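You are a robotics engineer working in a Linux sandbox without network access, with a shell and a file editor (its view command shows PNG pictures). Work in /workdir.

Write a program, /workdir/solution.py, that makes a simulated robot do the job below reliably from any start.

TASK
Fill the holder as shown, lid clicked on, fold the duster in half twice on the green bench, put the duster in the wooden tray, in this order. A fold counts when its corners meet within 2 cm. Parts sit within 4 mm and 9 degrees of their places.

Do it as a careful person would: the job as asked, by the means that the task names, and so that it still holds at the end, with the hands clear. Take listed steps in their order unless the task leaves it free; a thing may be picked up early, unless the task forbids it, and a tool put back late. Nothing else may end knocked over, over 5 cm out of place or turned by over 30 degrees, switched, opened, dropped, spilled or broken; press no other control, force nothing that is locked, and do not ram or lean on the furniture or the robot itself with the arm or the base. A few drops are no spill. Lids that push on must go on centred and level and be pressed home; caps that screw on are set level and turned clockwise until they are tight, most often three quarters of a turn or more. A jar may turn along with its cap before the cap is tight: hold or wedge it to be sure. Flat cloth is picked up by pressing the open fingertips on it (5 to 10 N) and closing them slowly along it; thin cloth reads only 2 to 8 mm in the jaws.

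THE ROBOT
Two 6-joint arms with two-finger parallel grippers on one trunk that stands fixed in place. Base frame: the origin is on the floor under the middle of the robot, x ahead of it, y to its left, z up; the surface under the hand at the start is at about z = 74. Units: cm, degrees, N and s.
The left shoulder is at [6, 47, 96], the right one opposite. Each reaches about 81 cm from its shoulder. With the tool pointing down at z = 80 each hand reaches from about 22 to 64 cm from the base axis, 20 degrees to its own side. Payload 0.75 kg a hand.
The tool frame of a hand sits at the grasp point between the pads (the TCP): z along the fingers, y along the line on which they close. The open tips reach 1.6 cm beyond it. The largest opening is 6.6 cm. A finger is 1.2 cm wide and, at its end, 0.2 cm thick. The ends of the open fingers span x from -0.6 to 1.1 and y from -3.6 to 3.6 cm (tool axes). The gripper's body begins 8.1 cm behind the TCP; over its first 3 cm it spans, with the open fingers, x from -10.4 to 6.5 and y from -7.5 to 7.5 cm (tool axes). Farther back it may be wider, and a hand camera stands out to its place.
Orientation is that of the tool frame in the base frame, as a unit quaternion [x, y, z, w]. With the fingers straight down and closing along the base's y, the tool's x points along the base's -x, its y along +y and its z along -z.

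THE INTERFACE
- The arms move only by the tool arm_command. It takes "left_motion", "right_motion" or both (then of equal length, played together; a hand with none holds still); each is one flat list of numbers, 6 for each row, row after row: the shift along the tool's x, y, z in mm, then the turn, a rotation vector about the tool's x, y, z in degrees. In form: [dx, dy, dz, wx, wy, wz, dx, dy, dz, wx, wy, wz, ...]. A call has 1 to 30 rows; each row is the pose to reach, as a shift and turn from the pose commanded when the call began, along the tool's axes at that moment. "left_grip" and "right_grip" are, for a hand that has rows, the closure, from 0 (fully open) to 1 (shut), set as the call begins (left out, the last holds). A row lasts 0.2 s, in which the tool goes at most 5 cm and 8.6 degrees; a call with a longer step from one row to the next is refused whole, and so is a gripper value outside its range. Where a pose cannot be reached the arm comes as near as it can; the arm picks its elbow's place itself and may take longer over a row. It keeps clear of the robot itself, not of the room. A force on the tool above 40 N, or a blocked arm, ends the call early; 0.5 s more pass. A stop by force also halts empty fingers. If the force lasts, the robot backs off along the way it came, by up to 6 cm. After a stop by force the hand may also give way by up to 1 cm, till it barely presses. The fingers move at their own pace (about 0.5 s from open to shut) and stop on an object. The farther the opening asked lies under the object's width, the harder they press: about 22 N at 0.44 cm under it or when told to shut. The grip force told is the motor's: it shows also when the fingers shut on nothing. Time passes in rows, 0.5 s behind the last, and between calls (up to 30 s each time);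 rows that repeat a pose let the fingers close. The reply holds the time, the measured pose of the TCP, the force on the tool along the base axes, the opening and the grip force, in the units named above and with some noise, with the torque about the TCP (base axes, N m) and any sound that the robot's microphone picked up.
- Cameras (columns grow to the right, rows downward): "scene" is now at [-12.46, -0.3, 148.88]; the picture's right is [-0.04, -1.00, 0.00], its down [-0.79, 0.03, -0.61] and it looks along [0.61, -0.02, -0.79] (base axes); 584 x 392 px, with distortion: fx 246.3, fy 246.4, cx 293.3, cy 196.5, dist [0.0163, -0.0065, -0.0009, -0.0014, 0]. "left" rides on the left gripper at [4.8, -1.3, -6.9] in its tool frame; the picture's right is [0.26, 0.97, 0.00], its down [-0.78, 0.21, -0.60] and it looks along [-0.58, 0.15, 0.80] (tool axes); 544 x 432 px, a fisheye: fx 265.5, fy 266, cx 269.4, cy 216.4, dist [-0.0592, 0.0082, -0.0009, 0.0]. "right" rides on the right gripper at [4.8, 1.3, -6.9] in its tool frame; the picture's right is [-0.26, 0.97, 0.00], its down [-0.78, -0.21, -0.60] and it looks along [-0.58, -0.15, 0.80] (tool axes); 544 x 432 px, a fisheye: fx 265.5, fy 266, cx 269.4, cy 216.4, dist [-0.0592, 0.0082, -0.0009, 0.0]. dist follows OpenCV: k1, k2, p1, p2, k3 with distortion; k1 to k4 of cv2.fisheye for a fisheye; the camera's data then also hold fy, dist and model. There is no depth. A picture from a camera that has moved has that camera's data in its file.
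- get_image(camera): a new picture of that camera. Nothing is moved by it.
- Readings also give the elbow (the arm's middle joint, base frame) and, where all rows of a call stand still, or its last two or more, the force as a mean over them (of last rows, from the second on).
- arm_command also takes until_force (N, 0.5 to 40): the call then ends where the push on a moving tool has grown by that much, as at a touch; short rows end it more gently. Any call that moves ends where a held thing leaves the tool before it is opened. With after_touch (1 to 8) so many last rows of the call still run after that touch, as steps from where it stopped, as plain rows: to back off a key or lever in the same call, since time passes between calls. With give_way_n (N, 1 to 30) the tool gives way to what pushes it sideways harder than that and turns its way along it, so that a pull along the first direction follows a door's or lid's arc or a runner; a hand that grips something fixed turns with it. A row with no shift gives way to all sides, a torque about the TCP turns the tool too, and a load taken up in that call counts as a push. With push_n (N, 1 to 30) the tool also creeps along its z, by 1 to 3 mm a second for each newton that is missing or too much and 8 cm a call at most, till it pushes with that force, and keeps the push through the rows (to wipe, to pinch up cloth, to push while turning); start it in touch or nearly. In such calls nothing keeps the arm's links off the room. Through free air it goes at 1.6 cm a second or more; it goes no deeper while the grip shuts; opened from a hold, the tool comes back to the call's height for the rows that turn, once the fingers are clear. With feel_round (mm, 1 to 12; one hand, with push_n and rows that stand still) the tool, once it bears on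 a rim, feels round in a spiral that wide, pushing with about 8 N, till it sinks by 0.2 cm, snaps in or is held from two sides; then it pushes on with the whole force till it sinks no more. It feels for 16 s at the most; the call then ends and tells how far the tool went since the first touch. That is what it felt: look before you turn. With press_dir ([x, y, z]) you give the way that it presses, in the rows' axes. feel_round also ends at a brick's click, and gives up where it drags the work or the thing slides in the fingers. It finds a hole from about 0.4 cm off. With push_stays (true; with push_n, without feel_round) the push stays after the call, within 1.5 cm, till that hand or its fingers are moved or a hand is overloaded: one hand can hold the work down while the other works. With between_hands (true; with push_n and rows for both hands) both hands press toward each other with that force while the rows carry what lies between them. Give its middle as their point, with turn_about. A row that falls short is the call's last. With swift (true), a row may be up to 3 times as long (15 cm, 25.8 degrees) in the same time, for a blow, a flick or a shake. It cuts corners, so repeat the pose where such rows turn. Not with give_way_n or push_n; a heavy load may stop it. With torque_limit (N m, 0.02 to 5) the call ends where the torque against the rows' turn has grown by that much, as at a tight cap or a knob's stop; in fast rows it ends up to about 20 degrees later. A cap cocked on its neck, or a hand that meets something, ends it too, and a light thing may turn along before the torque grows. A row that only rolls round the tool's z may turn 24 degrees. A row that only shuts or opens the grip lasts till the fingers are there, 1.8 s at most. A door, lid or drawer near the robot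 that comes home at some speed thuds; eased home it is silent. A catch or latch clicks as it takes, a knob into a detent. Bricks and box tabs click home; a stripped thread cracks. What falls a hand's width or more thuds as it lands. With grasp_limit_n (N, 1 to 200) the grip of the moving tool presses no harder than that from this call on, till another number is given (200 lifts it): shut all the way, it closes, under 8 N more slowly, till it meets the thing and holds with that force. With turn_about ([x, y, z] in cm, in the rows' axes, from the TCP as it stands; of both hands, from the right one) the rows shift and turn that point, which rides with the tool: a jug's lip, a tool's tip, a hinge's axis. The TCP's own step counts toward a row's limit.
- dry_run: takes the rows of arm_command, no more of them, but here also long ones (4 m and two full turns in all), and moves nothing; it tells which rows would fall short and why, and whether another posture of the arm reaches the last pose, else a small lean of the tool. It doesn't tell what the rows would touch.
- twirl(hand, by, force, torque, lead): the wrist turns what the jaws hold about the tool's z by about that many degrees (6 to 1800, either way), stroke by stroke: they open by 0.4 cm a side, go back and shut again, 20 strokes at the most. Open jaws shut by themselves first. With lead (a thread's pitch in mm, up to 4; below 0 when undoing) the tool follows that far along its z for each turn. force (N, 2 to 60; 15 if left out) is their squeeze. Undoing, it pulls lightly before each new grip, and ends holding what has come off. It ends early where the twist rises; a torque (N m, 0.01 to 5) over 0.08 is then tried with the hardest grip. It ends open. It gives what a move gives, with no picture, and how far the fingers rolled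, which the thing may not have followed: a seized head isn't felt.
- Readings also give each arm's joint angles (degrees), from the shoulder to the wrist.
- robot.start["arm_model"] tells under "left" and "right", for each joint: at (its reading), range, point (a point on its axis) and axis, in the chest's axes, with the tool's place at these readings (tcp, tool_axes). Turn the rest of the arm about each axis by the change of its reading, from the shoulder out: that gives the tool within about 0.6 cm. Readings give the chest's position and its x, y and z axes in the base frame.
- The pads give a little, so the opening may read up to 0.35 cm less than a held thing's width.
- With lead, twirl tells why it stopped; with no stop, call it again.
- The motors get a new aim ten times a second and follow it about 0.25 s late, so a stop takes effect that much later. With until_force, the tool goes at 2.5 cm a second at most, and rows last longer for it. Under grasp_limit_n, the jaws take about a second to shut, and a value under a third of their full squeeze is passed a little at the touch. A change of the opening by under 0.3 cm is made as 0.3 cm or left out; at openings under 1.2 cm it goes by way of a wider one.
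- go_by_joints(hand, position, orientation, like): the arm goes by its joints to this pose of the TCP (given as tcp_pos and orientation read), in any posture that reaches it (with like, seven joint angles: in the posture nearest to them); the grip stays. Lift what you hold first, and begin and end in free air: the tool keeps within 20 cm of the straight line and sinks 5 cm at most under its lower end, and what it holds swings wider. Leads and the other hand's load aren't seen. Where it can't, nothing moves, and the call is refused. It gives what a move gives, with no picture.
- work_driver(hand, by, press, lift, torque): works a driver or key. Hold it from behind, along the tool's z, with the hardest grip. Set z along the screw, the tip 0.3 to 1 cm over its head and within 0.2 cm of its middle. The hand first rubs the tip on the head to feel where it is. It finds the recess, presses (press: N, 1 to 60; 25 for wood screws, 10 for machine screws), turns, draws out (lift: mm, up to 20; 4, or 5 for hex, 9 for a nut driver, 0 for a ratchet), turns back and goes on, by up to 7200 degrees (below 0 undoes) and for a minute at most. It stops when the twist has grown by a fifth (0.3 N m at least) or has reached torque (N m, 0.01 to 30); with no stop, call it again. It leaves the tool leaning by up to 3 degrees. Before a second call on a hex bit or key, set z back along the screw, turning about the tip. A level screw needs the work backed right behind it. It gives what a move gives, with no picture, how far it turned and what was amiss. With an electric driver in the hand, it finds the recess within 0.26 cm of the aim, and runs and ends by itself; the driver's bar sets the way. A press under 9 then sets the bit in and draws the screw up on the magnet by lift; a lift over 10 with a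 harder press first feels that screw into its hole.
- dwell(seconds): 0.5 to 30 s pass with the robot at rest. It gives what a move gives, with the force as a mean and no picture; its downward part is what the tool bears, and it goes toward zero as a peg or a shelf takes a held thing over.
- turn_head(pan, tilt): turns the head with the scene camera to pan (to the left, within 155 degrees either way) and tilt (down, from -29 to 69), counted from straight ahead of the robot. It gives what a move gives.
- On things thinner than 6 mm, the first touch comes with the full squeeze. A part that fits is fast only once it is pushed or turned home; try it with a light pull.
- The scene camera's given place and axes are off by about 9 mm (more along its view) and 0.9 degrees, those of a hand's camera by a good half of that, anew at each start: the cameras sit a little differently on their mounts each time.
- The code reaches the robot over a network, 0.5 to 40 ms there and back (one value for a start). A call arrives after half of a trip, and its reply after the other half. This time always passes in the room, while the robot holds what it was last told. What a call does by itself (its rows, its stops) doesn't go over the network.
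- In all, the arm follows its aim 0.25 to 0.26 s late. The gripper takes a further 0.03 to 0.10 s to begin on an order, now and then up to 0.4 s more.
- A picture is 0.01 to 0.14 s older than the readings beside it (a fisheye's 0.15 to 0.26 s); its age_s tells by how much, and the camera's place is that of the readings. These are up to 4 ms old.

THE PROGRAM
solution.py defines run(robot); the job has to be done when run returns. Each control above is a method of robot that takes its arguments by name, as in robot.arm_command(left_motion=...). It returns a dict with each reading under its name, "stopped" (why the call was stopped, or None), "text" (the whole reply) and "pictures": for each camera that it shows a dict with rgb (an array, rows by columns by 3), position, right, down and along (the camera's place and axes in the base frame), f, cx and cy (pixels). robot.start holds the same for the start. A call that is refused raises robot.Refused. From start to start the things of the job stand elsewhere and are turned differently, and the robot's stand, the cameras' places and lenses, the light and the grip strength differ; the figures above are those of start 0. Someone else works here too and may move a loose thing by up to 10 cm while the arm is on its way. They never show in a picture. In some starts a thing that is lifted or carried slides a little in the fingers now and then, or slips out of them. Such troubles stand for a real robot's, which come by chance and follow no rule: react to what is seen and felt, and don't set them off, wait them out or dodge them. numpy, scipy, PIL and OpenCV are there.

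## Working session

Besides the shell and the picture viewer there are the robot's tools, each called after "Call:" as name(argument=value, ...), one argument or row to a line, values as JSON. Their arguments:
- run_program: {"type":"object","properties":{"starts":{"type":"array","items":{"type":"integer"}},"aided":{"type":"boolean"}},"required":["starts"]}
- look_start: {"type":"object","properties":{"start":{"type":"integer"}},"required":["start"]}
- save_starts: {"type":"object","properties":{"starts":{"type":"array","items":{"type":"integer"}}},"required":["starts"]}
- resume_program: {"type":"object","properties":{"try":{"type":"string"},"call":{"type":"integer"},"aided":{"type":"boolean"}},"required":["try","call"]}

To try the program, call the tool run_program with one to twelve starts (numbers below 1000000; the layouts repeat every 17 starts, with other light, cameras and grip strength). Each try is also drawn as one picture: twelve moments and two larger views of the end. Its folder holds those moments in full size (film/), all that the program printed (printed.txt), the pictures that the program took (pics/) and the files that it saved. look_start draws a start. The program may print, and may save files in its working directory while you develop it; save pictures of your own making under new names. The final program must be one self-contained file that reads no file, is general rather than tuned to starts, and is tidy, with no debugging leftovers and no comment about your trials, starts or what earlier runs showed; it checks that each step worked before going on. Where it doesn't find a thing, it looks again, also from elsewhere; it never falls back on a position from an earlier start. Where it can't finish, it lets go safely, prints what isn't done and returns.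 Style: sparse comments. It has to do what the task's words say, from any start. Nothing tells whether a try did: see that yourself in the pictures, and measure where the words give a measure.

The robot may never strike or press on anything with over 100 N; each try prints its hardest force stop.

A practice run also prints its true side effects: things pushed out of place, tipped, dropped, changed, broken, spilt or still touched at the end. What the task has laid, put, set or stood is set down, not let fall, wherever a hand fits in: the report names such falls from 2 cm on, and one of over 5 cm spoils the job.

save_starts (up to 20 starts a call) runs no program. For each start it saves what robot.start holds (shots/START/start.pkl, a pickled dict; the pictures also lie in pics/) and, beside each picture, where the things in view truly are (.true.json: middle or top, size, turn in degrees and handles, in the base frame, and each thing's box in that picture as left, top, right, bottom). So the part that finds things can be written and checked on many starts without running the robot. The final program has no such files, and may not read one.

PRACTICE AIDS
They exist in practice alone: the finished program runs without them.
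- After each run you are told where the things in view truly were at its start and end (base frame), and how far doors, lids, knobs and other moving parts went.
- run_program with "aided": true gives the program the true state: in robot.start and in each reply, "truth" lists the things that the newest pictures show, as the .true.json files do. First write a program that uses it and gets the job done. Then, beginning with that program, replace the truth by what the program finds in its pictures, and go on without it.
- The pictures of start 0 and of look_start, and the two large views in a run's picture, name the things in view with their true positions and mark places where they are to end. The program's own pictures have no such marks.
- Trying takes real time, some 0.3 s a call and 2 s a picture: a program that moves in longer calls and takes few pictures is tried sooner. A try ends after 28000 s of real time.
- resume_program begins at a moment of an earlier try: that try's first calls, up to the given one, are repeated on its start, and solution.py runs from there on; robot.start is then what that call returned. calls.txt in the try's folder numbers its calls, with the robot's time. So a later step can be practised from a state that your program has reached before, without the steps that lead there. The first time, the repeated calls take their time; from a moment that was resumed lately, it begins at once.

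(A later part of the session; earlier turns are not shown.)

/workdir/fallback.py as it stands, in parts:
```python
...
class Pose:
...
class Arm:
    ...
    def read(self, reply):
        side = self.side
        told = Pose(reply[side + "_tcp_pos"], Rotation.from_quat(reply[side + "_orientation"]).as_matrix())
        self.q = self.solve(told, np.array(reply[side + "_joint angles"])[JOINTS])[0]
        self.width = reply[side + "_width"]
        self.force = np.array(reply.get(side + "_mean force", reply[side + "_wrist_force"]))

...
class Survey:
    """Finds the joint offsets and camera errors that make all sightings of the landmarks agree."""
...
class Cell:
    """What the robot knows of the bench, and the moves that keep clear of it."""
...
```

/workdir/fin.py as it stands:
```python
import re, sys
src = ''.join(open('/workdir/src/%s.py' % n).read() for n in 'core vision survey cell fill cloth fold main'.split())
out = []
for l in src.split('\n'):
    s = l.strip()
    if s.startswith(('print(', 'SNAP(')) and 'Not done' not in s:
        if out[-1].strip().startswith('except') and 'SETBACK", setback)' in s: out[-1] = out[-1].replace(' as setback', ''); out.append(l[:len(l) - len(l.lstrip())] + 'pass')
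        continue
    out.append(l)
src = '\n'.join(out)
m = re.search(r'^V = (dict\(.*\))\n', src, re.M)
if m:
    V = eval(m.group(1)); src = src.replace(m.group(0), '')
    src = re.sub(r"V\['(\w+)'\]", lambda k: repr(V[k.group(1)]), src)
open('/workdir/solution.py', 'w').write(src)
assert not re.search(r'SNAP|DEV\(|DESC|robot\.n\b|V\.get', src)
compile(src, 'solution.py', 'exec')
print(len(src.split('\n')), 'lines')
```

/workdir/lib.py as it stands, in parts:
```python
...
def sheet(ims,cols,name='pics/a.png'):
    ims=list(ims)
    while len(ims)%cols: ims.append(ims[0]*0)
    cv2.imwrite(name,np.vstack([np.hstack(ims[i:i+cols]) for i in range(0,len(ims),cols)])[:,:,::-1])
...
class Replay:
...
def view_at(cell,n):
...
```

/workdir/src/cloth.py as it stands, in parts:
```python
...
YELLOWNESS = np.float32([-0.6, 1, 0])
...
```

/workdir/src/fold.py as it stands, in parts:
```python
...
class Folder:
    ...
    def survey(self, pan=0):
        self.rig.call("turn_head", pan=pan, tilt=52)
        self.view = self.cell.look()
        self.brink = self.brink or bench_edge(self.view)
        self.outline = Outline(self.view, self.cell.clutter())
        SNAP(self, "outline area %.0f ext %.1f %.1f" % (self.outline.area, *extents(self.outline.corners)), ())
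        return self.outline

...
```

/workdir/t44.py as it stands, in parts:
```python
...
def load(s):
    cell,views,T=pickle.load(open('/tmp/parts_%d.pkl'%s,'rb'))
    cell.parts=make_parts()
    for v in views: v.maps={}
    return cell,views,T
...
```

View /workdir/pics/a.png

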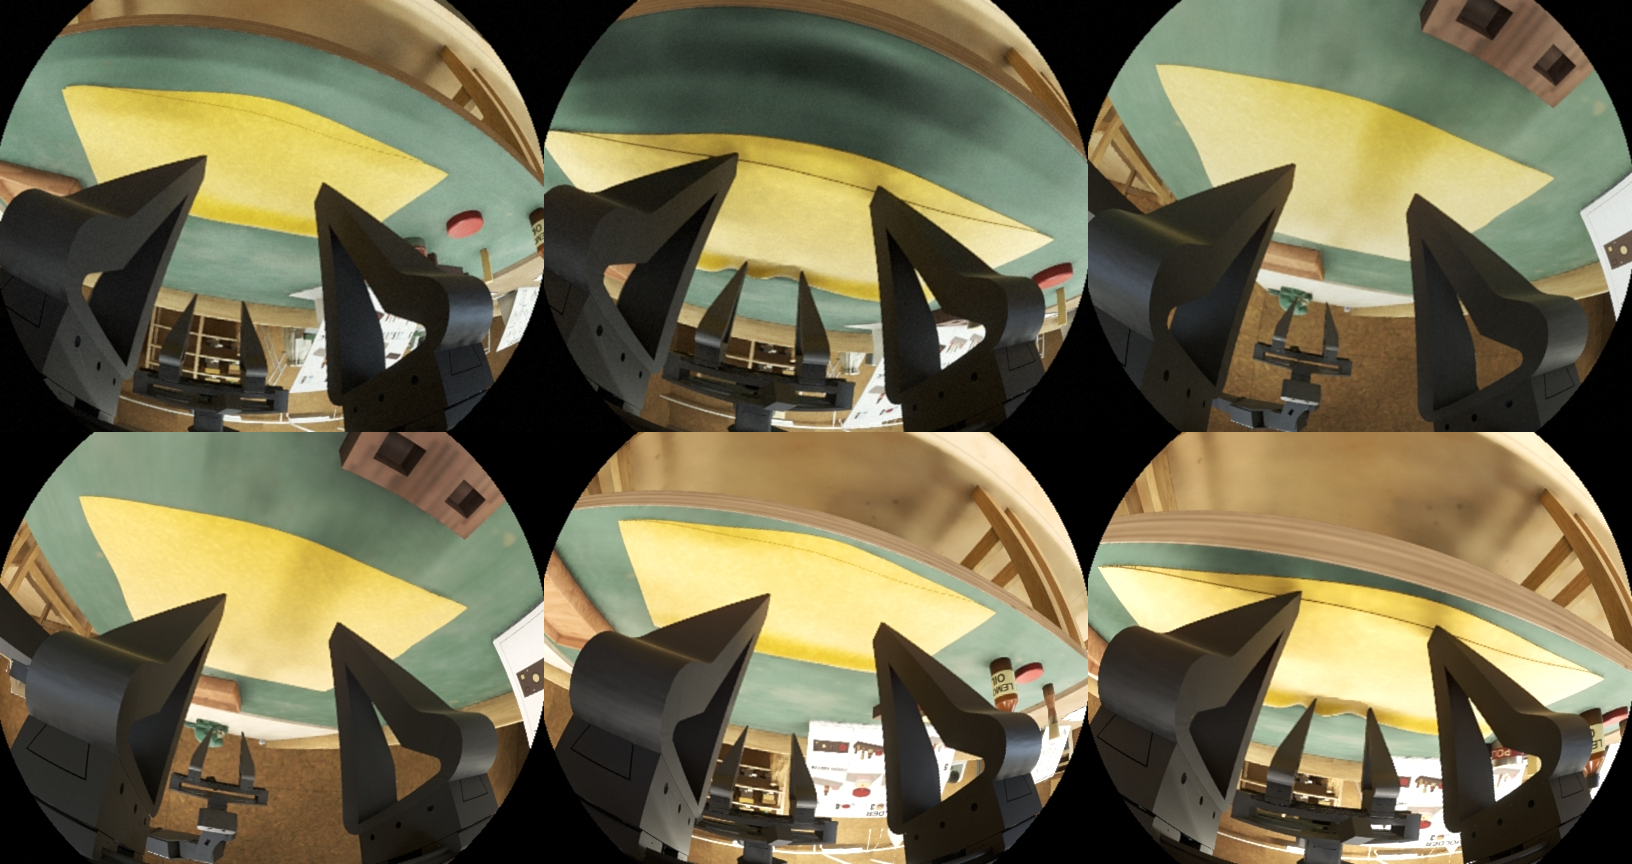

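```bash
cd /workdir && cat src/vision.py
```

```text
# ---------------------------------------------------------------- pictures

# Ranges of log(red/green), log(green/blue) and log(green), each counted from the bench's own colour.
COLOURS = {
    "green": ((-0.2, 0.07), (-0.12, 0.12), (-0.8, 0.5)),
    "yellow": ((0.12, 0.5), (0.27, 3.0), (-0.3, 2.0)),
    "sheen": ((0.2, 0.3), (0.25, 0.5), (0.2, 2.0)),
    "wax": ((0.18, 0.4), (0.13, 0.8), (0.0, 2.0)),
    "red": ((0.4, 3.0), (-0.25, 0.08), (-2.0, 0.6)),
    "walnut": ((0.22, 0.5), (-0.08, 0.1), (-0.65, 0.2)),
    "umber": ((0.2, 0.6), (-0.1, 0.22), (-3.0, -0.6)),
    "amber": ((0.45, 1.0), (0.22, 1.5), (-1.3, 0.2)),
    "cream": ((0.11, 0.32), (-0.03, 0.26), (-0.4, 2.0)),
    "straw": ((0.18, 0.4), (0.2, 0.48), (-0.6, 2.0)),
    "beech": ((0.3, 0.56), (0.1, 0.32), (-1.1, 0.7)),
    "black": ((0.0, 0.26), (-0.22, 0.12), (-3.0, -0.85)),
    "grey": ((0.04, 0.2), (-0.26, -0.08), (-1.3, 0.3)),
    "paper": ((0.06, 0.32), (-0.3, -0.03), (0.25, 2.0)),
}

# The finger on the +y side with the jaws shut: corners of its sections, from the tip to the carriage.
FINGER = [((-0.19, 0.78), (0.0, 0.23), TIP), ((-1.45, 1.5), (0.33, 1.85), -1.8), ((-2.15, 1.9), (0.52, 2.55), -3.75),
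          ((-2.5, 2.75), (0.6, 2.7), -4.7), ((-2.6, 2.9), (0.6, 2.7), -5.3), ((-2.1, 2.2), (0.6, 2.7), -6.6)]
FINGER_LINES = [((-0.19, -0.01, TIP), (-1.8, 0.43, -2.8), (0, 1, 0)),
                ((0.77, 0.23, TIP), (1.68, 2.11, -2.8), (-0.5, -1, 0)),
                ((-0.15, -0.01, TIP), (0.8, -0.01, TIP), (0, 0, -1))]


def sample(image, pixels, how=cv2.INTER_LINEAR):
    flat = np.asarray(pixels, np.float32).reshape(-1, 2)
    grid = np.zeros((len(flat) // 512 + 1, 512, 2), np.float32)
    grid.reshape(-1, 2)[:len(flat)] = flat
    values = cv2.remap(image, grid, None, how).reshape(-1, *image.shape[2:])
    return values[:len(flat)].reshape(pixels.shape[:-1] + image.shape[2:])


class View:
    """One picture, with its lens, its colours and the pixels that the hand leaves free."""

    def __init__(self, picture, arm=None):
        self.lens = picture
        self.told = self.pose = camera_pose(picture)
        self.arm = arm
        rgb = np.ascontiguousarray(picture["rgb"], np.uint8)
        lab = cv2.cvtColor(rgb.astype(np.float32) / 255, cv2.COLOR_RGB2LAB)
        self.lab = cv2.GaussianBlur(lab * np.float32([1.5, 1.5, 1.5]), (0, 0), 0.6)
        logs = np.log(cv2.GaussianBlur(rgb.astype(np.float32), (0, 0), 0.7) + 12)
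        self.tones = np.dstack([logs[..., 0] - logs[..., 1], logs[..., 1] - logs[..., 2], logs[..., 1]])
        self.maps = {}
        self.lit = np.ones(rgb.shape[:2], np.uint8)
        if arm:
            self.width, self.q = arm.width, arm.q
            rows, columns = np.indices(self.lit.shape)
            radius = np.hypot(columns - picture["cx"], rows - picture["cy"])
            rim = np.percentile(radius[rgb.max(2) > 45], 99.5)
            self.lit = (radius < rim).astype(np.uint8)
        self.free = self.lit
        self.refresh()
        self.tones -= self.bench_tone()

    def refresh(self):
        if not self.arm:
            return
        self.tool = self.arm.forward(self.q + self.arm.offsets)
        self.pose = self.tool @ self.arm.eye
        hidden = np.zeros_like(self.lit)
        for side in (-1, 1):
            rings = [np.array([[x, side * (y + self.width / 2), z] for x in xs for y in ys]) for xs, ys, z in FINGER]
            for a, b in zip(rings, rings[1:]):
                for s in np.arange(4) / 4:
                    piece = np.r_[a + s * (b - a), a + (s + 0.25) * (b - a)]
                    cv2.fillConvexPoly(hidden, cv2.convexHull(self.project(self.tool(piece)).astype(np.int32)), 1)
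        self.free = self.lit & (1 - cv2.dilate(hidden, np.ones((7, 7), np.uint8)))

    def bench_tone(self):
        spots = np.mgrid[25:95:0.7, -65:65:0.7, BENCH:BENCH + 1].reshape(3, -1).T
        pixels = self.project(spots)
        tones = sample(self.tones, pixels[self.sees(pixels)])
        if len(tones) < 50:
            tones = self.tones[self.free > 0]
        unlike = tones[:, 0] + np.maximum(0, np.abs(tones[:, 1] - 0.17) - 0.15) + np.maximum(0, 4.2 - tones[:, 2])
        tone = np.median(tones[unlike <= np.percentile(unlike, 12)], 0)
        for _ in range(4):
            near = (np.abs(tones - tone) < (0.07, 0.07, 0.5)).all(1)
            tone = np.median(tones[near], 0) if near.any() else tone
        return tone

    def project(self, points):
        x, y, z = np.moveaxis((points - self.pose.p) @ self.pose.R, -1, 0)
        k = self.lens["dist"]
        if self.lens["model"] == "fisheye":
            radius = np.hypot(x, y) + 1e-9
            angle = np.minimum(np.arctan2(radius, z), 1.8)
            a2 = angle * angle
            gain = angle * (1 + a2 * (k[0] + a2 * (k[1] + a2 * (k[2] + a2 * k[3])))) / radius
            x, y = x * gain, y * gain
        else:
            z = np.maximum(z, 0.5 * np.hypot(x, y))
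            x, y = x / z, y / z
            r2 = x * x + y * y
            gain = 1 + r2 * (k[0] + r2 * k[1])
            x, y = (x * gain + 2 * k[2] * x * y + k[3] * (r2 + 2 * x * x),
                    y * gain + 2 * k[3] * x * y + k[2] * (r2 + 2 * y * y))
        return np.stack([x * self.lens["f"] + self.lens["cx"], y * self.lens["fy"] + self.lens["cy"]], -1)

    def on_plane(self, points, z):
        """Where the lines of sight through the points meet the level z."""
        rays = points - self.pose.p
        return self.pose.p + rays * (z - self.pose.p[2]) / rays[..., 2:]

    def sees(self, pixels):
        return sample(self.free, pixels, cv2.INTER_NEAREST) > 0

    def likeness(self, colours):
        """How well each pixel fits one of the colours named, from 0 to 1."""
        if colours not in self.maps:
            fits = []
            for name in colours.split():
                low, high = np.float32(COLOURS[name]).T
                beyond = np.maximum(0, np.maximum(low - self.tones, self.tones - high)) / np.float32([0.045, 0.05, 0.15])
                fits.append(np.exp(-(beyond ** 2).sum(2)))
            self.maps[colours] = np.max(fits, 0)
        return self.maps[colours]


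# ---------------------------------------------------------------- shapes

class Body:
    """A rigid thing. Its surface is given as points, its edges as points with the face beside them."""

    symmetry = halo = last_seen = None
    channels = (1.0, 1.0, 1.0)

    def __init__(self, name):
        self.name = name
        self.pose = None
        self.skin_rows, self.edge_rows, self.colours = [], [], []

    def colour_index(self, colours):
        if colours not in self.colours:
            self.colours.append(colours)
        return self.colours.index(colours)

    def add_skin(self, points, normals, colours):
        index = np.full(len(points), self.colour_index(colours))
        self.skin_rows.append(np.c_[points, np.broadcast_to(normals, points.shape), index])

    def add_edge(self, points, tangents, inward, normals, colours):
        vectors = [np.broadcast_to(v, points.shape) for v in (tangents, inward, normals)]
        self.edge_rows.append(np.column_stack([points, *vectors, np.full(len(points), self.colour_index(colours))]))

    def add_border(self, corners, normal, colours, spacing, sign=1):
        """Straight edges round a face, or with sign -1 round a hole in it."""
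        corners = np.array(corners, float)
        for a, b in zip(corners, np.roll(corners, -1, 0)):
            n = max(2, int(np.linalg.norm(b - a) / spacing))
            inward = unit(np.cross(normal, b - a))
            inward *= sign * np.sign(inward @ (corners.mean(0) - a))
            self.add_edge(a + np.outer((np.arange(n) + 1) / (n + 1), b - a), unit(b - a), inward, normal, colours)

    def add_block(self, half_x, half_y, height, top, sides, spacing):
        foot = np.array([[half_x, half_y, 0], [-half_x, half_y, 0], [-half_x, -half_y, 0], [half_x, -half_y, 0]])
        self.add_border(foot + height * UP, UP, top, spacing)
        for a, b in zip(foot, np.roll(foot, -1, 0)) if sides else ():
            self.add_border([a, b, b + height * UP, a + height * UP], unit(a + b), sides, spacing)

    def finish(self):
        self.skin, self.edges = np.vstack(self.skin_rows), np.vstack(self.edge_rows)

    def contour(self, eye):
        """The edges seen from eye, in the body's own frame."""
        facing = (unit(eye - self.edges[:, :3]) * self.edges[:, 9:12]).sum(1)
        return self.edges[facing > 0.12]

    def surround(self, R, rays):
        """Points just outside the outline, where the bench is expected to show."""
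        if self.halo is not None:
            return self.halo @ R.T
        axis = R[:, 2]
        across = unit(np.cross(axis, rays))[:, None]
        ahead = unit(np.cross(rays, across[:, 0]))[:, None]
        levels = np.linspace(0, self.height, 5)[:, None] * axis
        wide = 1.2 * self.radius + 0.5
        long = wide * np.abs(rays @ axis)[:, None, None] + 0.5
        return np.concatenate([levels + wide * across, levels - wide * across,
                               levels[-1] + long * ahead, levels[0] - long * ahead], 1)

    def depth_outside(self, points):
        """Roughly how far points in the body's own frame lie outside it."""
        across = np.abs(points[..., :2]) - self.half
        along = np.abs(points[..., 2] - self.height / 2) - self.height / 2
        beyond = np.concatenate([across, along[..., None]], -1)
        return np.linalg.norm(np.maximum(beyond, 0), axis=-1) + np.minimum(beyond.max(-1), 0)

    def solid(self):
        """Points all through the body."""
        r = self.radius
        points = np.mgrid[-r:r:7j, -r:r:7j, 0:self.height:9j].reshape(3, -1).T
        return points[self.depth_outside(points) < 0.25]

    def hides(self, points, eye):
        rays = points[:, None] + unit(eye - points)[:, None] * (0.2 + 16 * np.linspace(0, 1, 36)[:, None] ** 1.6)
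        return (self.depth_outside(self.pose.inverse()(rays)) < -0.04).any(1)


def ring(n):
    angles = (np.arange(n) + 0.5) * 2 * np.pi / n
    out = np.c_[np.cos(angles), np.sin(angles), np.zeros(n)]
    return out, np.cross(UP, out)


class Turned(Body):
    """A round thing, from its profile: rows of radius, height and the colours up to the next row."""

    def __init__(self, name, profile):
        super().__init__(name)
        self.radii, self.levels = np.array([row[:2] for row in profile], float).T
        self.radius, self.height = self.radii.max(), self.levels.max()
        self.bands = []
        for i, (r0, z0, colours) in enumerate(profile[:-1]):
            if not colours:
                continue
            r1, z1 = profile[i + 1][:2]
            length = np.hypot(r1 - r0, z1 - z0)
            dr, dz = (r1 - r0) / length, (z1 - z0) / length
            self.bands.append((r0, z0, dr, dz, length, self.colour_index(colours)))
            for r, z, sign, neighbour in ((r0, z0, 1, profile[i - 1]), (r1, z1, -1, profile[i + 1])):
                if r > 0 and neighbour[2] != colours:
                    out, along = ring(int(12 + 14 * r))
                    self.add_edge(r * out + z * UP, along, sign * (dr * out + dz * UP), dz * out - dr * UP, colours)
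            n = int(np.ceil(length / 1.0))
            for s in (np.arange(n) + 0.5) * length / n:
                out = ring(int(4 + 4 * (r0 + s * dr)))[0]
                self.add_skin((r0 + s * dr) * out + (z0 + s * dz) * UP, dz * out - dr * UP, colours)
        self.finish()

    def contour(self, eye):
        rows = [super().contour(eye)]
        for r0, z0, dr, dz, length, index in self.bands:
            cosine = (r0 + dr * (eye[2] - z0) / (dz + 1e-9)) / np.hypot(*eye[:2])
            if abs(cosine) > 0.92 or length < 0.6:
                continue
            s = np.arange(0.2, length - 0.1, 0.3)[:, None]
            for angle in np.arctan2(eye[1], eye[0]) + np.array([-1, 1]) * np.arccos(cosine):
                out = np.array([np.cos(angle), np.sin(angle), 0])
                normal, along = dz * out - dr * UP, dr * out + dz * UP
                rest = np.tile(np.r_[along, -normal, normal, index], (len(s), 1))
                rows.append(np.c_[r0 * out + z0 * UP + s * along, rest])
        return np.vstack(rows)

    def depth_outside(self, points):
        z = points[..., 2]
        across = np.hypot(points[..., 0], points[..., 1]) - np.interp(z, self.levels[:-1], self.radii[:-1])
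        along = np.abs(z - self.height / 2) - self.height / 2
        return np.hypot(np.maximum(across, 0), np.maximum(along, 0)) + np.minimum(np.maximum(across, along), 0)


class Eased(Body):
    """A square block with rounded edges, given by their centre lines; only its outline is sharp enough to fit."""

    symmetry = 90

    def add_rounds(self, points, tangent, faces, colours):
        for yaw in range(0, 360, 90):
            R = turn([0, 0, yaw])
            self.add_edge(np.array(points) @ R.T, R @ tangent, R @ faces[0], R @ faces[1], colours)

    def contour(self, eye):
        rows = self.edges
        ray = unit(eye - rows[:, :3])
        outline = (ray * rows[:, 6:9]).sum(1) * (ray * rows[:, 9:12]).sum(1) < 0
        rows, out = rows[outline], unit(np.cross(rows[:, 3:6], ray))[outline]
        out *= np.sign((out * (rows[:, 6:9] + rows[:, 9:12])).sum(1))[:, None]
        points = rows[:, :3] - self.depth_outside(rows[:, :3])[:, None] * out
        return np.c_[points, rows[:, 3:6], -out, out, rows[:, 12]]


class Stick(Eased):
    half, radius, height = (0.8, 0.8), 0.8, 6.2

    def __init__(self, name, colours):
        super().__init__(name)
        self.add_rounds([[0.62, 0.62, z] for z in np.arange(0.4, 5.9, 0.25)], UP, (AHEAD, LEFT), colours)
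        for z, face in ((0.18, -UP), (6.02, UP)):
            self.add_rounds([[0.62, y, z] for y in np.linspace(-0.5, 0.5, 7)], LEFT, (AHEAD, face), colours)
        side = np.array([[0.8, y, z] for y in (-0.35, 0.35) for z in np.arange(0.6, 6, 1.0)])
        for yaw in range(0, 360, 90):
            self.add_skin(side @ turn([0, 0, yaw]).T, turn([0, 0, yaw]) @ AHEAD, colours)
        self.add_skin(0.45 * ring(4)[0] + self.height * UP, UP, colours)
        self.finish()


class Holder(Body):
    """The block's +y end has the tin's socket; its +x side is the far one in the leaflet."""

    symmetry, half, height = 360, (4.0, 11.5), 2.38
    sockets = {"tin": (0, 7.6, 2.7), "bottle": (0, 0.8, 1.9), "brush": (0, -4.6, 1.5),
               "pale stick": (-2.1, -9.4, 0.9), "dark stick": (2.1, -9.4, 0.9)}

    def __init__(self):
        super().__init__("holder")
        self.add_block(*self.half, self.height, "walnut", None, 0.4)
        top = np.mgrid[-3.3:3.4:1.1, -10.8:10.9:1.2, self.height:self.height + 1].reshape(3, -1).T
        for name, (x, y, r) in self.sockets.items():
            centre = np.array([x, y, self.height])
            if "stick" in name:
                self.add_border(centre + r * 2 ** 0.5 * ring(4)[0], UP, "walnut", 0.25, -1)
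            else:
                out, along = ring(int(12 + 14 * r))
                self.add_edge(centre + r * out, along, out, UP, "walnut")
            self.add_skin(centre + 0.5 * r * ring(10)[0], UP, "umber walnut" if r > 2 else "umber")
            top = top[np.linalg.norm(top - centre, axis=1) > r + 0.4]
        self.add_skin(top, UP, "walnut")
        self.finish()
        self.halo = halo(4.9, 12.4, self.height)


class Tray(Eased):
    half, height, floor = (12.5, 12.5), 3.0, 0.5
    channels = (0.0, 1.3, 0.0)

    def __init__(self):
        super().__init__("tray")
        for x, z, face in ((12.22, 2.7, UP), (11.93, 0.54, -UP)):
            self.add_rounds([[x, y, z] for y in np.linspace(-10.5, 10.5, 31)], LEFT, (AHEAD, face), "beech walnut umber")
        self.add_skin(np.mgrid[-11.5:11.6:2.3, -11.5:11.6:2.3, 2.5:3].reshape(3, -1).T, UP, "beech umber walnut")
        self.finish()
        self.halo = halo(14.0, 14.0, 1.5)


class Leaflet(Body):
    """An A3 card that leans back; its frame lies in the middle of its foot."""

    slope, height = np.array([0.451, 0.0, 0.892]), 26.6

    def __init__(self):
        super().__init__("leaflet")
        normal, side = np.array([-0.892, 0.0, 0.451]), np.array([0.0, 1.0, 0.0])
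        corners = [21 * side, -21 * side, 29.7 * self.slope - 21 * side, 29.7 * self.slope + 21 * side]
        self.add_border(corners, normal, "paper", 1.0)
        self.add_skin(np.array([s * self.slope + y * side for s in (1, 2, 9, 16, 28) for y in range(-20, 21, 2)]), normal, "paper")
        self.finish()
        self.halo = np.array([[-1.5, y, 0] for y in range(-20, 21, 2)] + [[x, y, 0] for x in range(0, 12) for y in (-23, 23)])

    def depth_outside(self, points):
        x, y, z = np.moveaxis(points, -1, 0)
        return np.max([0.451 * z - 0.892 * x, np.abs(y) - 21, z - self.height], 0)


def halo(half_x, half_y, z):
    """Points just outside a block, where the bench is expected to show."""
    xs, ys = np.arange(-half_x, half_x, 1.0), np.arange(-half_y, half_y, 1.0)
    return np.array([[s * x, s * half_y, z] for x in xs for s in (-1, 1)] + [[s * half_x, s * y, z] for y in ys for s in (-1, 1)])


class Fingers(Body):
    """The outline of both fingers, in the tool frame."""

    def __init__(self, width):
        super().__init__("fingers")
        for side in (-1, 1):
            for a, b, inward in FINGER_LINES:
                a, b = (np.array([x, side * (y + width / 2), z]) for x, y, z in (a, b))
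                n = int(5 * np.linalg.norm(b - a))
                points = a + np.outer((np.arange(n) + 1) / (n + 1), b - a)
                self.add_edge(points, unit(b - a), np.multiply(inward, (1, side, 1)), UP, "black grey")
        self.edges = np.vstack(self.edge_rows)

    def contour(self, eye):
        return self.edges


def make_parts():
    return [
        Turned("tin", [(2.6, 0, None), (2.6, 1.27, "red beech"), (2.6, 2.9, None), (2.6, 4.05, None),
                       (2.35, 4.2, "wax"), (0, 4.2, None)]),
        Turned("lid", [(2.85, -0.05, "red"), (2.85, 1.04, None), (2.75, 1.2, "red walnut"), (0, 1.2, None)]),
        Turned("bottle", [(1.8, 0.15, "umber black amber"), (1.8, 1.95, "cream"), (1.8, 5.22, "amber"),
                          (1.8, 6.0, "amber"), (0.85, 7.5, None), (1.02, 7.8, "black"), (1.02, 9.35, None),
                          (1.0, 9.4, "grey black"), (0, 9.4, None)]),
        Turned("brush", [(1.38, 0.2, "beech umber"), (1.4, 2.35, "beech umber"), (0.84, 5.05, "beech umber"),
                         (1.11, 6.58, None), (1.11, 8.22, "cream straw"), (1.39, 11.2, "cream"), (0, 11.2, None)]),
        Stick("dark stick", "umber walnut"),
        Stick("pale stick", "straw cream"),
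    ]


# ---------------------------------------------------------------- finding and fitting

def appearance(body, R, places, views, others=()):
    """For each place: how well the body shows there, turned by R (1 at best), and how much of it is in view."""
    points, normals, index = body.skin[:, :3] @ R.T, body.skin[:, 3:6] @ R.T, body.skin[:, 6]
    gains, weights = np.zeros(len(places)), np.zeros(len(places))
    for view in views:
        free = view.free & (1 - covered(view, others))
        ray = unit(view.pose.p - places - points.mean(0))
        facing = np.maximum(ray @ normals.T - 0.1, 0)
        pixels = view.project(places[:, None] + points)
        weight = facing * sample(free, pixels, cv2.INTER_NEAREST) / (facing.sum(1)[:, None] + 1e-6)
        fit = np.zeros(weight.shape)
        for i, colours in enumerate(body.colours):
            fit[:, index == i] = sample(view.likeness(colours), pixels[:, index == i])
        share = weight.sum(1)
        pixels = view.project(places[:, None] + body.surround(R, ray))
        around = sample(free, pixels, cv2.INTER_NEAREST)
        clutter = (around * (1 - sample(view.likeness("green"), pixels))).sum(1)
        gains += (weight * (2 * fit - 1)).sum(1) - 0.7 * share * (clutter + 0.5) / (around.sum(1) + 1)
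        weights += share
    return gains / (weights + 0.15 * len(views) ** 0.5), weights


def covered(view, bodies):
    mask = np.zeros_like(view.free)
    for body in bodies:
        points = body.pose(np.r_[body.skin[:, :3], body.edges[:, :3]])
        cv2.fillConvexPoly(mask, cv2.convexHull(view.project(points).astype(np.int32)), 1)
    return mask


def search(body, views, xs, ys, turns, z=BENCH, others=()):
    """The best score and pose of the body on a grid of places, for any of the rotations given."""
    places = np.array([[x, y, z] for x in xs for y in ys])
    best = (-np.inf, None)
    for R in turns:
        scores = appearance(body, R, places, views, others)[0]
        if scores.max() > best[0]:
            best = (scores.max(), Pose(places[scores.argmax()], R))
    return best


def spun(body, pose, yaw):
    """The pose turned about the upright through the body's middle."""
    middle = body.height / 2 * UP
    R = turn([0, 0, yaw]) @ pose.R
    return Pose(pose(middle) - R @ middle, R)


def search_near(body, views, pose, reach, step, yaws=(0,), others=()):
    offsets = np.arange(-reach, reach + step / 2, step)
    found = [search(body, views, p.p[0] + offsets, p.p[1] + offsets, [p.R], p.p[2], others)
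             for p in (spun(body, pose, yaw) for yaw in yaws)]
    return max(found, key=lambda pair: pair[0])


def best_fit(fits):
    return max(fits, key=lambda fit: fit.merit)


def match_edges(body, pose, view, reach, others):
    """Pairs the body's visible edge points with the picture's edges within reach pixels."""
    rows = body.contour(pose.inverse()(view.pose.p))
    points = pose(rows[:, :3])
    pixels = view.project(points)
    own = isinstance(body, Fingers)
    keep = sample(view.lit if own else view.free, pixels, cv2.INTER_NEAREST) > 0
    for other in others:
        keep[keep] = ~other.hides(points[keep], view.pose.p)
    if isinstance(body, Turned):
        before, body.pose = body.pose, pose
        keep[keep] = ~body.hides(points[keep], view.pose.p)
        body.pose = before
    rows, points, pixels = rows[keep], points[keep], pixels[keep]
    along = unit(view.project(points + 0.01 * rows[:, 3:6] @ pose.R.T) - pixels)
    across = np.c_[-along[:, 1], along[:, 0]]
    across *= np.sign((across * (view.project(points + 0.01 * rows[:, 6:9] @ pose.R.T) - pixels)).sum(1))[:, None]
    steps = np.arange(-reach - 1.0, reach + 1.1, 0.5)
    track = pixels[:, None] + across[:, None] * steps[:, None]
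    profile = sum(sample(view.lab, track + k * along[:, None]) for k in (-1.2, 0, 1.2)) / 3
    slope = np.linalg.norm((profile[:, 2:] - profile[:, :-2]) * body.channels, axis=2)
    steps, track = steps[1:-1], track[:, 1:-1]
    fit = np.zeros(slope.shape)
    for i, colours in enumerate(body.colours):
        mine = rows[:, 12] == i
        fit[mine] = sample(view.likeness(colours), track[mine] + 2 * across[mine, None])
    peak = np.zeros(slope.shape, bool)
    peak[:, 1:-1] = (slope[:, 1:-1] >= slope[:, :-2]) & (slope[:, 1:-1] > slope[:, 2:])
    peak &= sample(view.lit if own else view.free, track, cv2.INTER_NEAREST) > 0
    merit = peak * (slope > 3) * np.sqrt(slope) * (0.25 + fit) * np.exp(-0.5 * (steps / reach) ** 2)
    n, i = np.arange(len(rows)), np.clip(merit.argmax(1), 1, len(steps) - 2)
    a, b, c = slope[n, i - 1], slope[n, i], slope[n, i + 1]
    found = merit[n, i] > 0
    offset = steps[i] + 0.25 * (a - c) / np.minimum(a - 2 * b + c, -1e-6)
    weight = np.minimum(b / 10, 1) * (0.3 + 0.7 * fit[n, i])
    return rows[found, :3], (pixels + across * offset[:, None])[found], across[found], weight[found], len(rows)


class Fit:
    """A body's pose fitted to the edges in views; spread is how far it may stray (cm and degrees)."""

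    def __init__(self, body, views, guess, spread, reaches=(6, 4, 2.5, 2), others=(), pivot=(0, 0, 0), start=None):
        stiffness = np.diag(1 / np.square(spread))
        pose = start or guess
        nearest = min(np.linalg.norm(pose(body.edges[:, :3].mean(0)) - view.pose.p) for view in views)
        zoom = 1.0 if isinstance(body, Fingers) else np.clip(14 / nearest, 1.0, 1.6)
        for reach in zoom * np.array(reaches):
            matches = [match_edges(body, pose, view, reach, others) for view in views]
            for _ in range(4):
                J, misses, weights = self.equations(pose, pivot, views, matches)
                scale = max(0.5, reach / 4)
                weights = weights / (1 + (misses / scale) ** 2) / (2.5 * scale) ** 2
                self.information = J.T @ (J * weights[:, None])
                strayed = np.r_[pose(pivot) - guess(pivot), turn_of(pose.R @ guess.R.T)]
                x = -np.linalg.solve(self.information + stiffness, J.T @ (weights * misses) + stiffness @ strayed)
                R = turn(x[3:]) @ pose.R
                pose = Pose(pose(pivot) + x[:3] - R @ pivot, R)
        self.pose = pose
        self.expected = sum(match[4] for match in matches)
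        self.support = (np.abs(misses) < zoom).sum() / max(self.expected, 25)
        self.merit = (1 / (1 + (2 * misses / zoom) ** 2)).sum() / max(self.expected, 25)
        self.doubt = np.sqrt(np.diag(np.linalg.inv(self.information + stiffness)))

    @staticmethod
    def equations(pose, pivot, views, matches):
        blocks = []
        for view, (local, pixels, across, weight, _) in zip(views, matches):
            points = pose(local)
            now = view.project(points)
            slope = np.column_stack([((view.project(points + 1e-3 * e) - now) * across).sum(1) / 1e-3 for e in np.eye(3)])
            spin = np.radians(np.cross(points - pose(pivot), slope))
            blocks.append(np.c_[slope, spin, ((now - pixels) * across).sum(1), weight])
        table = np.vstack(blocks)
        return table[:, :6], table[:, 6], table[:, 7]
```

```bash
cd /workdir && cat lib.py; ls *.py *.sh | tr '\n' ' '; ls cal states; df -h /workdir | tail -1
```

```text
import pickle,json,sys,os
for f in os.environ.get('MODS','core vision survey cell fill').split():
    exec(compile(open(f'/workdir/src/{f}.py').read(),f'/workdir/src/{f}.py','exec'))
np.set_printoptions(precision=2,suppress=True,linewidth=200)
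def draw(view,bodies,sc=2,box=None,gamma=.8):
    im=cv2.resize((255*(view.lens['rgb']/255.)**gamma).astype(np.uint8),None,fx=sc,fy=sc,interpolation=2)
    cv2.drawContours(im,cv2.findContours(cv2.resize(view.free,None,fx=sc,fy=sc,interpolation=0),1,1)[0],-1,(255,0,255),1)
    for b,pose in bodies:
        l,px,ac,w,n=match_edges(b,pose,view,2,[])
        for u in view.project(pose(b.contour(pose.inverse()(view.pose.p))[:,:3]))*sc+(sc-1)/2: cv2.circle(im,(int(u[0]*16),int(u[1]*16)),10,(0,255,255),-1,16,4)
    if box: im=im[int(box[1]*sc):int(box[3]*sc),int(box[0]*sc):int(box[2]*sc)]
    return im
def sheet(ims,cols,name='pics/a.png'):
    ims=list(ims)
    while len(ims)%cols: ims.append(ims[0]*0)
    cv2.imwrite(name,np.vstack([np.hstack(ims[i:i+cols]) for i in range(0,len(ims),cols)])[:,:,::-1])
def truth(s):
    T={}
    for c in ['scene','left','right']:
        for t in json.load(open(f'/workdir/shots/{s%17}/pics/000_{c}.true.json'))['things']: T[t['name']+('_top' if 'top' in t else '')]=t
    return T
NAMES={'tin':'polish tin','lid':'red lid','bottle':'lemon oil bottle','brush':'round wax brush','pale stick':'pale filler stick','dark stick':'dark filler stick'}
class Replay:
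    class Refused(Exception): pass
    def __init__(s,d):
        L=pickle.load(open(d+'/log.pkl','rb'));s.start=L['start'];s.log=L['log'];s.n=0;s.truth={};s.extra=L.get('extra')
    def __getattr__(s,name):
        def f(**kw):
            nm,k,r=s.log[s.n];s.n+=1;assert nm==name,(nm,name,s.n);return r
        return f
def DEV(*a): return ''
def view_at(cell,n):
    log=cell.robot.log
    r=next(log[i][2] for i in range(n-1,-1,-1) if 'left_tcp_pos' in log[i][2])
    for a in cell.rig.arms:
        a.q=np.array(r[a.side+'_joint angles'])[JOINTS];a.read(r)
    (c,p),=log[n-1][2]['pictures'].items()
    v=View(p,None if c=='scene' else getattr(cell.rig,c))
    if c=='scene': v.pose=cell.survey.head_pose(v)
    return v
def truth_at(cell,n):
    T={}
    for r in [cell.robot.start]+[l[2] for l in cell.robot.log[:n]]:
        for t in r.get('truth') or []: T[t['name']+('_top' if 'top' in t else '')]=t
    return T
anchor.py ba.py camlib.py colstat.py crops.py dbg.sh errfit.py fallback.py fin.py fric.py grip.py kin.py last.sh lb.sh lc.sh lg.sh lib.py ma.sh mb.sh mf.sh mk.sh mont.py mv.sh mx.sh pk.py prof.py s2.sh show.py solution.py sum.sh t1.py t10.py t11.py t12.py t13.py t14.py t15.py t16.py t17.py t18.py t19.py t2.py t20.py t21.py t22.py t23.py t24.py t25.py t26.py t27.py t28.py t29.py t3.py t30.py t31.py t32.py t33.py t34.py t35.py t36.py t37.py t38.py t39.py t4.py t40.py t41.py t42.py t43.py t44.py t45.py t46.py t47.py t48.py t5.py t50.py t51.py t52.py t53.py t54.py t55.py t56.py t57.py t58.py t59.py t6.py t60.py t61.py t62.py t63.py t64.py t65.py t66.py t7.py t8.py t9.py tab.py tri.py cal:
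0.pkl
12.pkl
13.pkl
14.pkl
2.pkl
3.pkl
34.pkl
35.pkl
36.pkl
37.pkl
38.pkl
4.pkl
41.pkl
42.pkl
44.pkl
47.pkl
7.pkl
8.pkl
9.pkl

states:
c0.pkl
c12.pkl
c13.pkl
c14.pkl
c2.pkl
c3.pkl
c34.pkl
c35.pkl
c36.pkl
c37.pkl
c38.pkl
c4.pkl
c41.pkl
c42.pkl
c44.pkl
c47.pkl
c7.pkl
c8.pkl
c9.pkl
f14.pkl
f2.pkl
f3.pkl
f4.pkl
f8.pkl
f9.pkl
p14.pkl
p2.pkl
p3.pkl
p4.pkl
p8.pkl
p9.pkl
/dev/vda        252G   15G   67G  18% /
```

```bash
cd /workdir && cat > lib2.py <<'E'
import os
os.environ['MODS']='core vision survey cell fill cloth fold'
exec(open('/workdir/lib.py').read())
def SNAP(*a): pass
def DESC(h): return ''
def cell_of(d):
    R=Replay(d); S=pickle.load(open(d+'/log.pkl','rb'))['state']
    if S is None: S=pickle.load(open(d+'/filled.pkl','rb'))
    now=R.start; R.start=S['start']; cell=Cell(R); R.start=now
    cell.survey=Survey(cell.rig.arms); cell.survey.x=S['x']
    for a,(o,e,lag) in zip(cell.rig.arms,S['arms']): a.offsets,a.eye,a.lag=o,Pose(*e),lag
    for b,p in zip((cell.holder,cell.tray,cell.leaflet,*cell.parts),S['bodies']): b.pose=p and Pose(*p)
    return cell
def looks(cell):
    """call numbers of left/right picture pairs taken before a pinch"""
    L=cell.robot.log
    cam=lambda i: L[i][1].get('camera') if i<len(L) else None
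    return [i+1 for i in range(len(L)) if cam(i)=='left' and cam(i+1)=='right' and L[i-1][1].get('grasp_limit_n') is None]
E
cat > t67.py <<'E'
exec(open('lib2.py').read())
o=[]
for r,k in ((2,1),(36,2),(4,1)):
    cell=cell_of('runs/118_start%d'%r); n=looks(cell)[k]; v=view_at(cell,n)
    g=lambda a,lo,hi: cv2.applyColorMap(np.clip(255*(a-lo)/(hi-lo),0,255).astype(np.uint8),cv2.COLORMAP_JET)[:,:,::-1]*v.lit[...,None]
    o+=[x[:340] for x in (g(v.tones[...,0],-.1,.4),g(v.tones[...,1],-.1,.6),g(v.tones@YELLOWNESS,-.1,.4))]
sheet(o,3)
E
python t67.py; python fin.py
```

```text
1970 lines
```

View /workdir/pics/a.png

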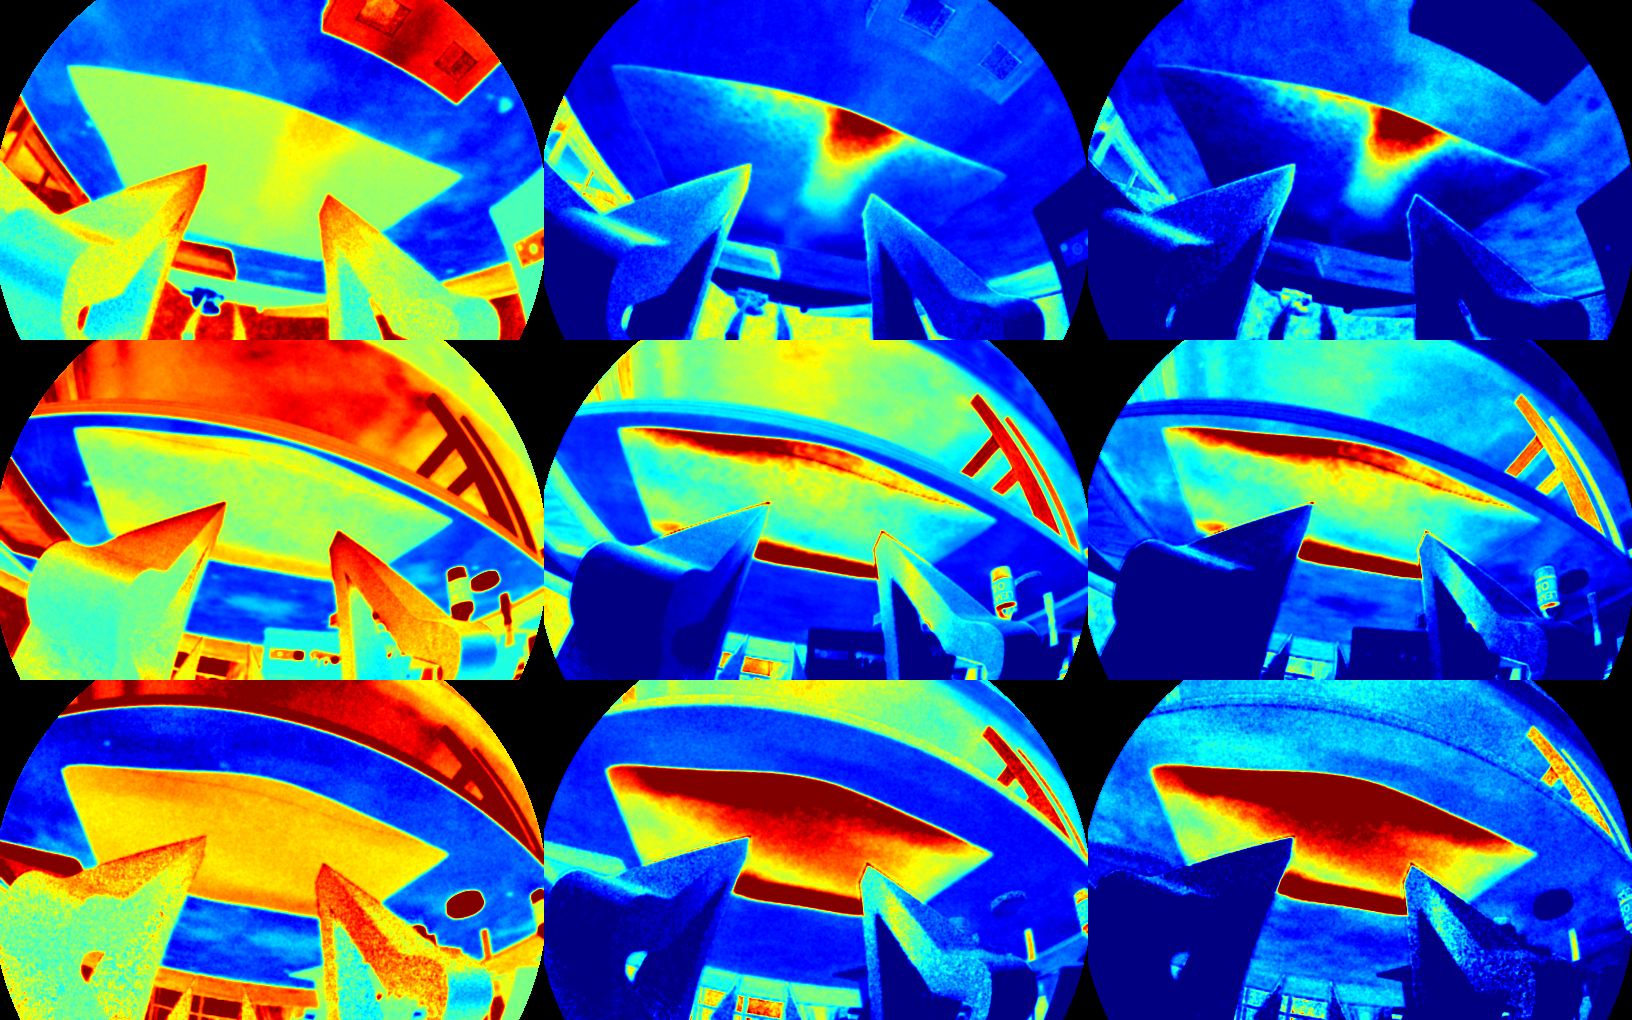

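Call:
run_program(
  starts=[51],
)

```text
start 51: the program ran to its end; ended at 381 s after 233 calls; force stops 0; side effects: none; picture: runs/119_start51/film.png
truly, at the start (base frame, cm): polish tin middle [42.6, 28.0, 76.1], turned -127.0 degrees; lemon oil bottle middle [49.0, 45.1, 78.7], turned 162.0 degrees; round wax brush middle [49.6, 22.2, 79.6], turned -173.0 degrees; pale filler stick middle [43.6, 42.2, 77.1], turned 76.0 degrees; dark filler stick middle [29.1, 27.3, 77.1], turned -91.0 degrees; red lid middle [39.0, 18.1, 74.6], turned 103.0 degrees; duster middle [49.1, -3.7, 74.0], its own corners [[31.6, 14.1, 74.1], [31.6, -20.2, 74.1], [65.7, -20.9, 74.1], [65.8, 13.4, 74.1]], 100% lying open; green bench top [65.0, -3.0, 74.0], turned -90.0 degrees; wooden tray top [45.5, -36.4, 74.5], turned -105.0 degrees; leaflet middle [80.7, 25.6, 87.3], turned -107.0 degrees
truly, at the end (base frame, cm): polish tin middle [55.1, 38.7, 77.1], turned -46.0 degrees; lemon oil bottle middle [55.0, 31.9, 79.7], turned -148.0 degrees; round wax brush middle [55.1, 26.4, 80.6], turned -122.0 degrees; pale filler stick middle [52.9, 21.7, 78.1], turned 90.0 degrees; dark filler stick middle [57.0, 21.6, 78.1], turned 0.0 degrees; red lid middle [55.1, 38.7, 78.8], turned 144.0 degrees; duster middle [49.1, -3.7, 74.0], its own corners [[31.6, 14.1, 74.1], [31.6, -20.2, 74.1], [65.7, -20.9, 74.1], [65.8, 13.4, 74.1]], 100% lying open; green bench top [65.0, -3.0, 74.0], turned -90.0 degrees; wooden tray top [45.5, -36.4, 74.5], turned -105.0 degrees; wooden tray middle [45.5, -36.4, 75.5], turned -105.0 degrees
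Not done: folding the duster, putting the duster in the tray (the duster lies where the hands can't fold it).
```

```bash
cd /workdir && cat t30.py; ls runs/119_start51 runs/119_start51/pics | tail -12; cat src/survey.py
```

```text
import pickle,numpy as np,json,glob,time,sys
import solution
from solution import *
from builtins import print
solution.print=lambda *a,**k:None
class Fake:
    def __init__(s,st): s.start=st
def make(s):
    st=pickle.load(open(f'shots/{s}/start.pkl','rb'))
    T=json.load(open(glob.glob(f'shots/{s}/pics/*scene*.true.json')[0])); T=T.get('things',T) if isinstance(T,dict) else T
    D={t['name']:t for t in T}; c=Cell(Fake(st)); b=[t['top'] for t in T if t['name']=='green bench'][0]
    v=View(st['pictures']['scene'])
    c.holder.pose=standing(b[0]-10,b[1]+34)
    t=D['wooden tray']; c.tray.pose=standing(*(t.get('centre') or t['top'])[:2],t['yaw'])
    for p in c.parts:
        x,y,_=Holder.sockets.get(p.name,Holder.sockets['tin']); p.pose=c.holder.pose@Pose([x,y,1 if p.name!='lid' else 4.2])
    f=Folder(c); f.view=v; f.side=34.3; edge=c.holder.pose.p[0]-31; f.brink=max(edge,21.75)
    def is_free(frame,xs,ys):
        spots=frame(lattice(xs,ys,[0.],1.)); return spots[:,0].min()>edge+0.3 and c.clearance([Pose(1.5*UP)],spots)>0.8
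    f.is_free=is_free
    C=np.array(D['duster']['own_corners']); C[:,2]=74
    return f,c,C
if __name__=='__main__':
  for s in ([int(a) for a in sys.argv[1:]] or range(17)):
    f,c,C=make(s); t0=time.time()
    try:
        sh,l,h=f.plan_first(C); half=17.15; t1=time.time()
        l2,h2=f.plan_second(*(l([[dx,half,0],[dx,-half,0]]) for dx in (0.5,half)))
        q=8.57; lo,g,path=f.plan_tow(l2@Pose(q*AHEAD),q)
        print(s,c.holder.pose.p[:2],c.tray.pose.p[:2],'shift',sh[:2],'land',l.p[:2],DESC(h),'|',l2.p[:2],DESC(h2),'tow',DESC({0:lo}),round(np.degrees(np.arcsin(g.R[2,1]))),round(heading(-path[-1].R[:,1])),g.R[:,1].round(2),'%.0fs'%(t1-t0))
    except Trouble as e: print(s,c.holder.pose.p[:2],e,'%.0fs'%(time.time()-t0))
252_left.json
252_left.png
254_left.json
254_left.png
256_left.json
256_left.png
259_left.json
259_left.png
261_left.json
261_left.png
264_scene.json
264_scene.png


# ---------------------------------------------------------------- calibration

def find_eye(view):
    """Sets where the hand camera really sits, from the outline of the open fingers."""
    arm, fingers = view.arm, Fingers(view.width)
    tool = view.pose @ arm.mount.inverse()
    fits = [Fit(fingers, [view], tool.shifted(tool.R @ (x, y, z)), [0.6] * 3 + [0.3] * 3, (25, 15, 8, 4, 2, 2), pivot=arm.mount.p)
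            for x in (-0.6, 0.6) for y in (-0.3, 0.3) for z in (-0.9, 0, 0.9)]
    best = max(fits, key=lambda fit: fit.support)
    best = Fit(fingers, [view], tool, [0.5] * 3 + [0.3] * 3, (2, 2), pivot=arm.mount.p, start=best.pose)
    if best.support > 0.6:
        arm.eye = best.pose.inverse() @ view.pose
    view.refresh()
    return best.support > 0.6


class Sighting:
    """A landmark's pose as one view shows it, with the weight that this deserves."""

    def __init__(self, view, body, fit):
        self.view, self.body = view, body
        self.axes = view.pose.R
        self.camera = fit.pose.inverse() @ view.pose
        self.seen = fit.pose
        play = np.square([0.12] * 3 + [0.15] * 3 if view.arm else [0.03] * 6)
        self.whiten = np.linalg.cholesky(np.linalg.inv(np.linalg.inv(fit.information + 1e-3 * np.eye(6)) + np.diag(play))).T

    def misfit(self, camera, landmark):
        shown, told = self.seen @ self.camera, self.seen @ landmark.inverse() @ camera
        return self.whiten @ np.r_[told.p - shown.p, turn_of(told.R @ shown.R.T)]


class Survey:
    """Finds the joint offsets and camera errors that make all sightings of the landmarks agree."""

    def __init__(self, arms):
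        self.arms = arms
        self.sightings = []
        self.eyes = {arm: arm.eye for arm in arms}
        self.x = np.zeros(12 * len(arms) + 6)
        self.spread = np.r_[np.tile([3, 1.5, 1.5, 4, 2, 4] + [0.1] * 3 + [0.2] * 3, len(arms)), [1.0] * 3 + [0.8] * 3]

    def head_pose(self, view, x=None):
        x = self.x if x is None else x
        return view.told @ Pose().nudged(x[-6:])

    def sight(self, view, body, others=(), rough=False):
        """Adds a sighting of a landmark; with rough, the view may be off by several degrees."""
        guesses = [body.pose]
        if rough:
            found = search_near(body, [view], body.pose, 6, 1.0, range(-12, 13, 4), others)[1]
            guesses = [search_near(body, [view], found, 1, 0.33, (-2, 0, 2), others)[1]]
        spread = [1.5] * 3 + [4.0] * 3 if view.arm else [1.0] * 6
        fits = [Fit(body, [view], guess, spread, reaches, others, guess.inverse()(view.pose.p))
                for guess in guesses for reaches in ((12, 8, 6, 4, 2.5, 2), (5, 4, 3, 2.5, 2))]
        fit = max(fits, key=lambda fit: fit.support)
        if fit.support < 0.55 or fit.expected < 60:
            return None
        self.sightings.append(Sighting(view, body, fit))
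        return fit

    def solve(self):
        bodies = list({sighting.body.name: sighting.body for sighting in self.sightings}.values())
        count = len(self.x)

        def unpack(x):
            hands = {arm: (x[12 * i:12 * i + 6], self.eyes[arm].nudged(x[12 * i + 6:12 * i + 12]))
                     for i, arm in enumerate(self.arms)}
            return hands, {body: standing(*row) for body, row in zip(bodies, x[count:].reshape(-1, 3))}

        def misfits(x):
            hands, places = unpack(x)
            rows = [x[:count] / self.spread]
            for sighting in self.sightings:
                view = sighting.view
                if view.arm:
                    offsets, eye = hands[view.arm]
                    camera = view.arm.forward(view.q + offsets) @ eye
                else:
                    camera = self.head_pose(view, x[:count])
                rows.append(sighting.misfit(camera, places[sighting.body]))
            return np.concatenate(rows)

        x = np.r_[self.x, np.ravel([[*body.pose.p[:2], heading(body.pose.R[:, 0])] for body in bodies])]
        for scale in (30, 8, 3, 3):
            now = misfits(x)
            J = np.array([(misfits(x + 1e-3 * e) - now) / 1e-3 for e in np.eye(len(x))]).T
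            step = np.zeros(len(x))
            for _ in range(6):
                self.sizes = np.linalg.norm((now + J @ step)[count:].reshape(-1, 6), axis=1)
                weights = np.r_[np.ones(count), np.repeat(1 / (1 + (self.sizes / scale) ** 2), 6)]
                step = -np.linalg.solve(J.T @ (J * weights[:, None]), J.T @ (weights * now))
            x = x + step
        self.x = x[:count]
        hands, places = unpack(x)
        for arm in self.arms:
            arm.offsets, arm.eye = hands[arm]
        for body in bodies:
            body.pose = places[body]
```

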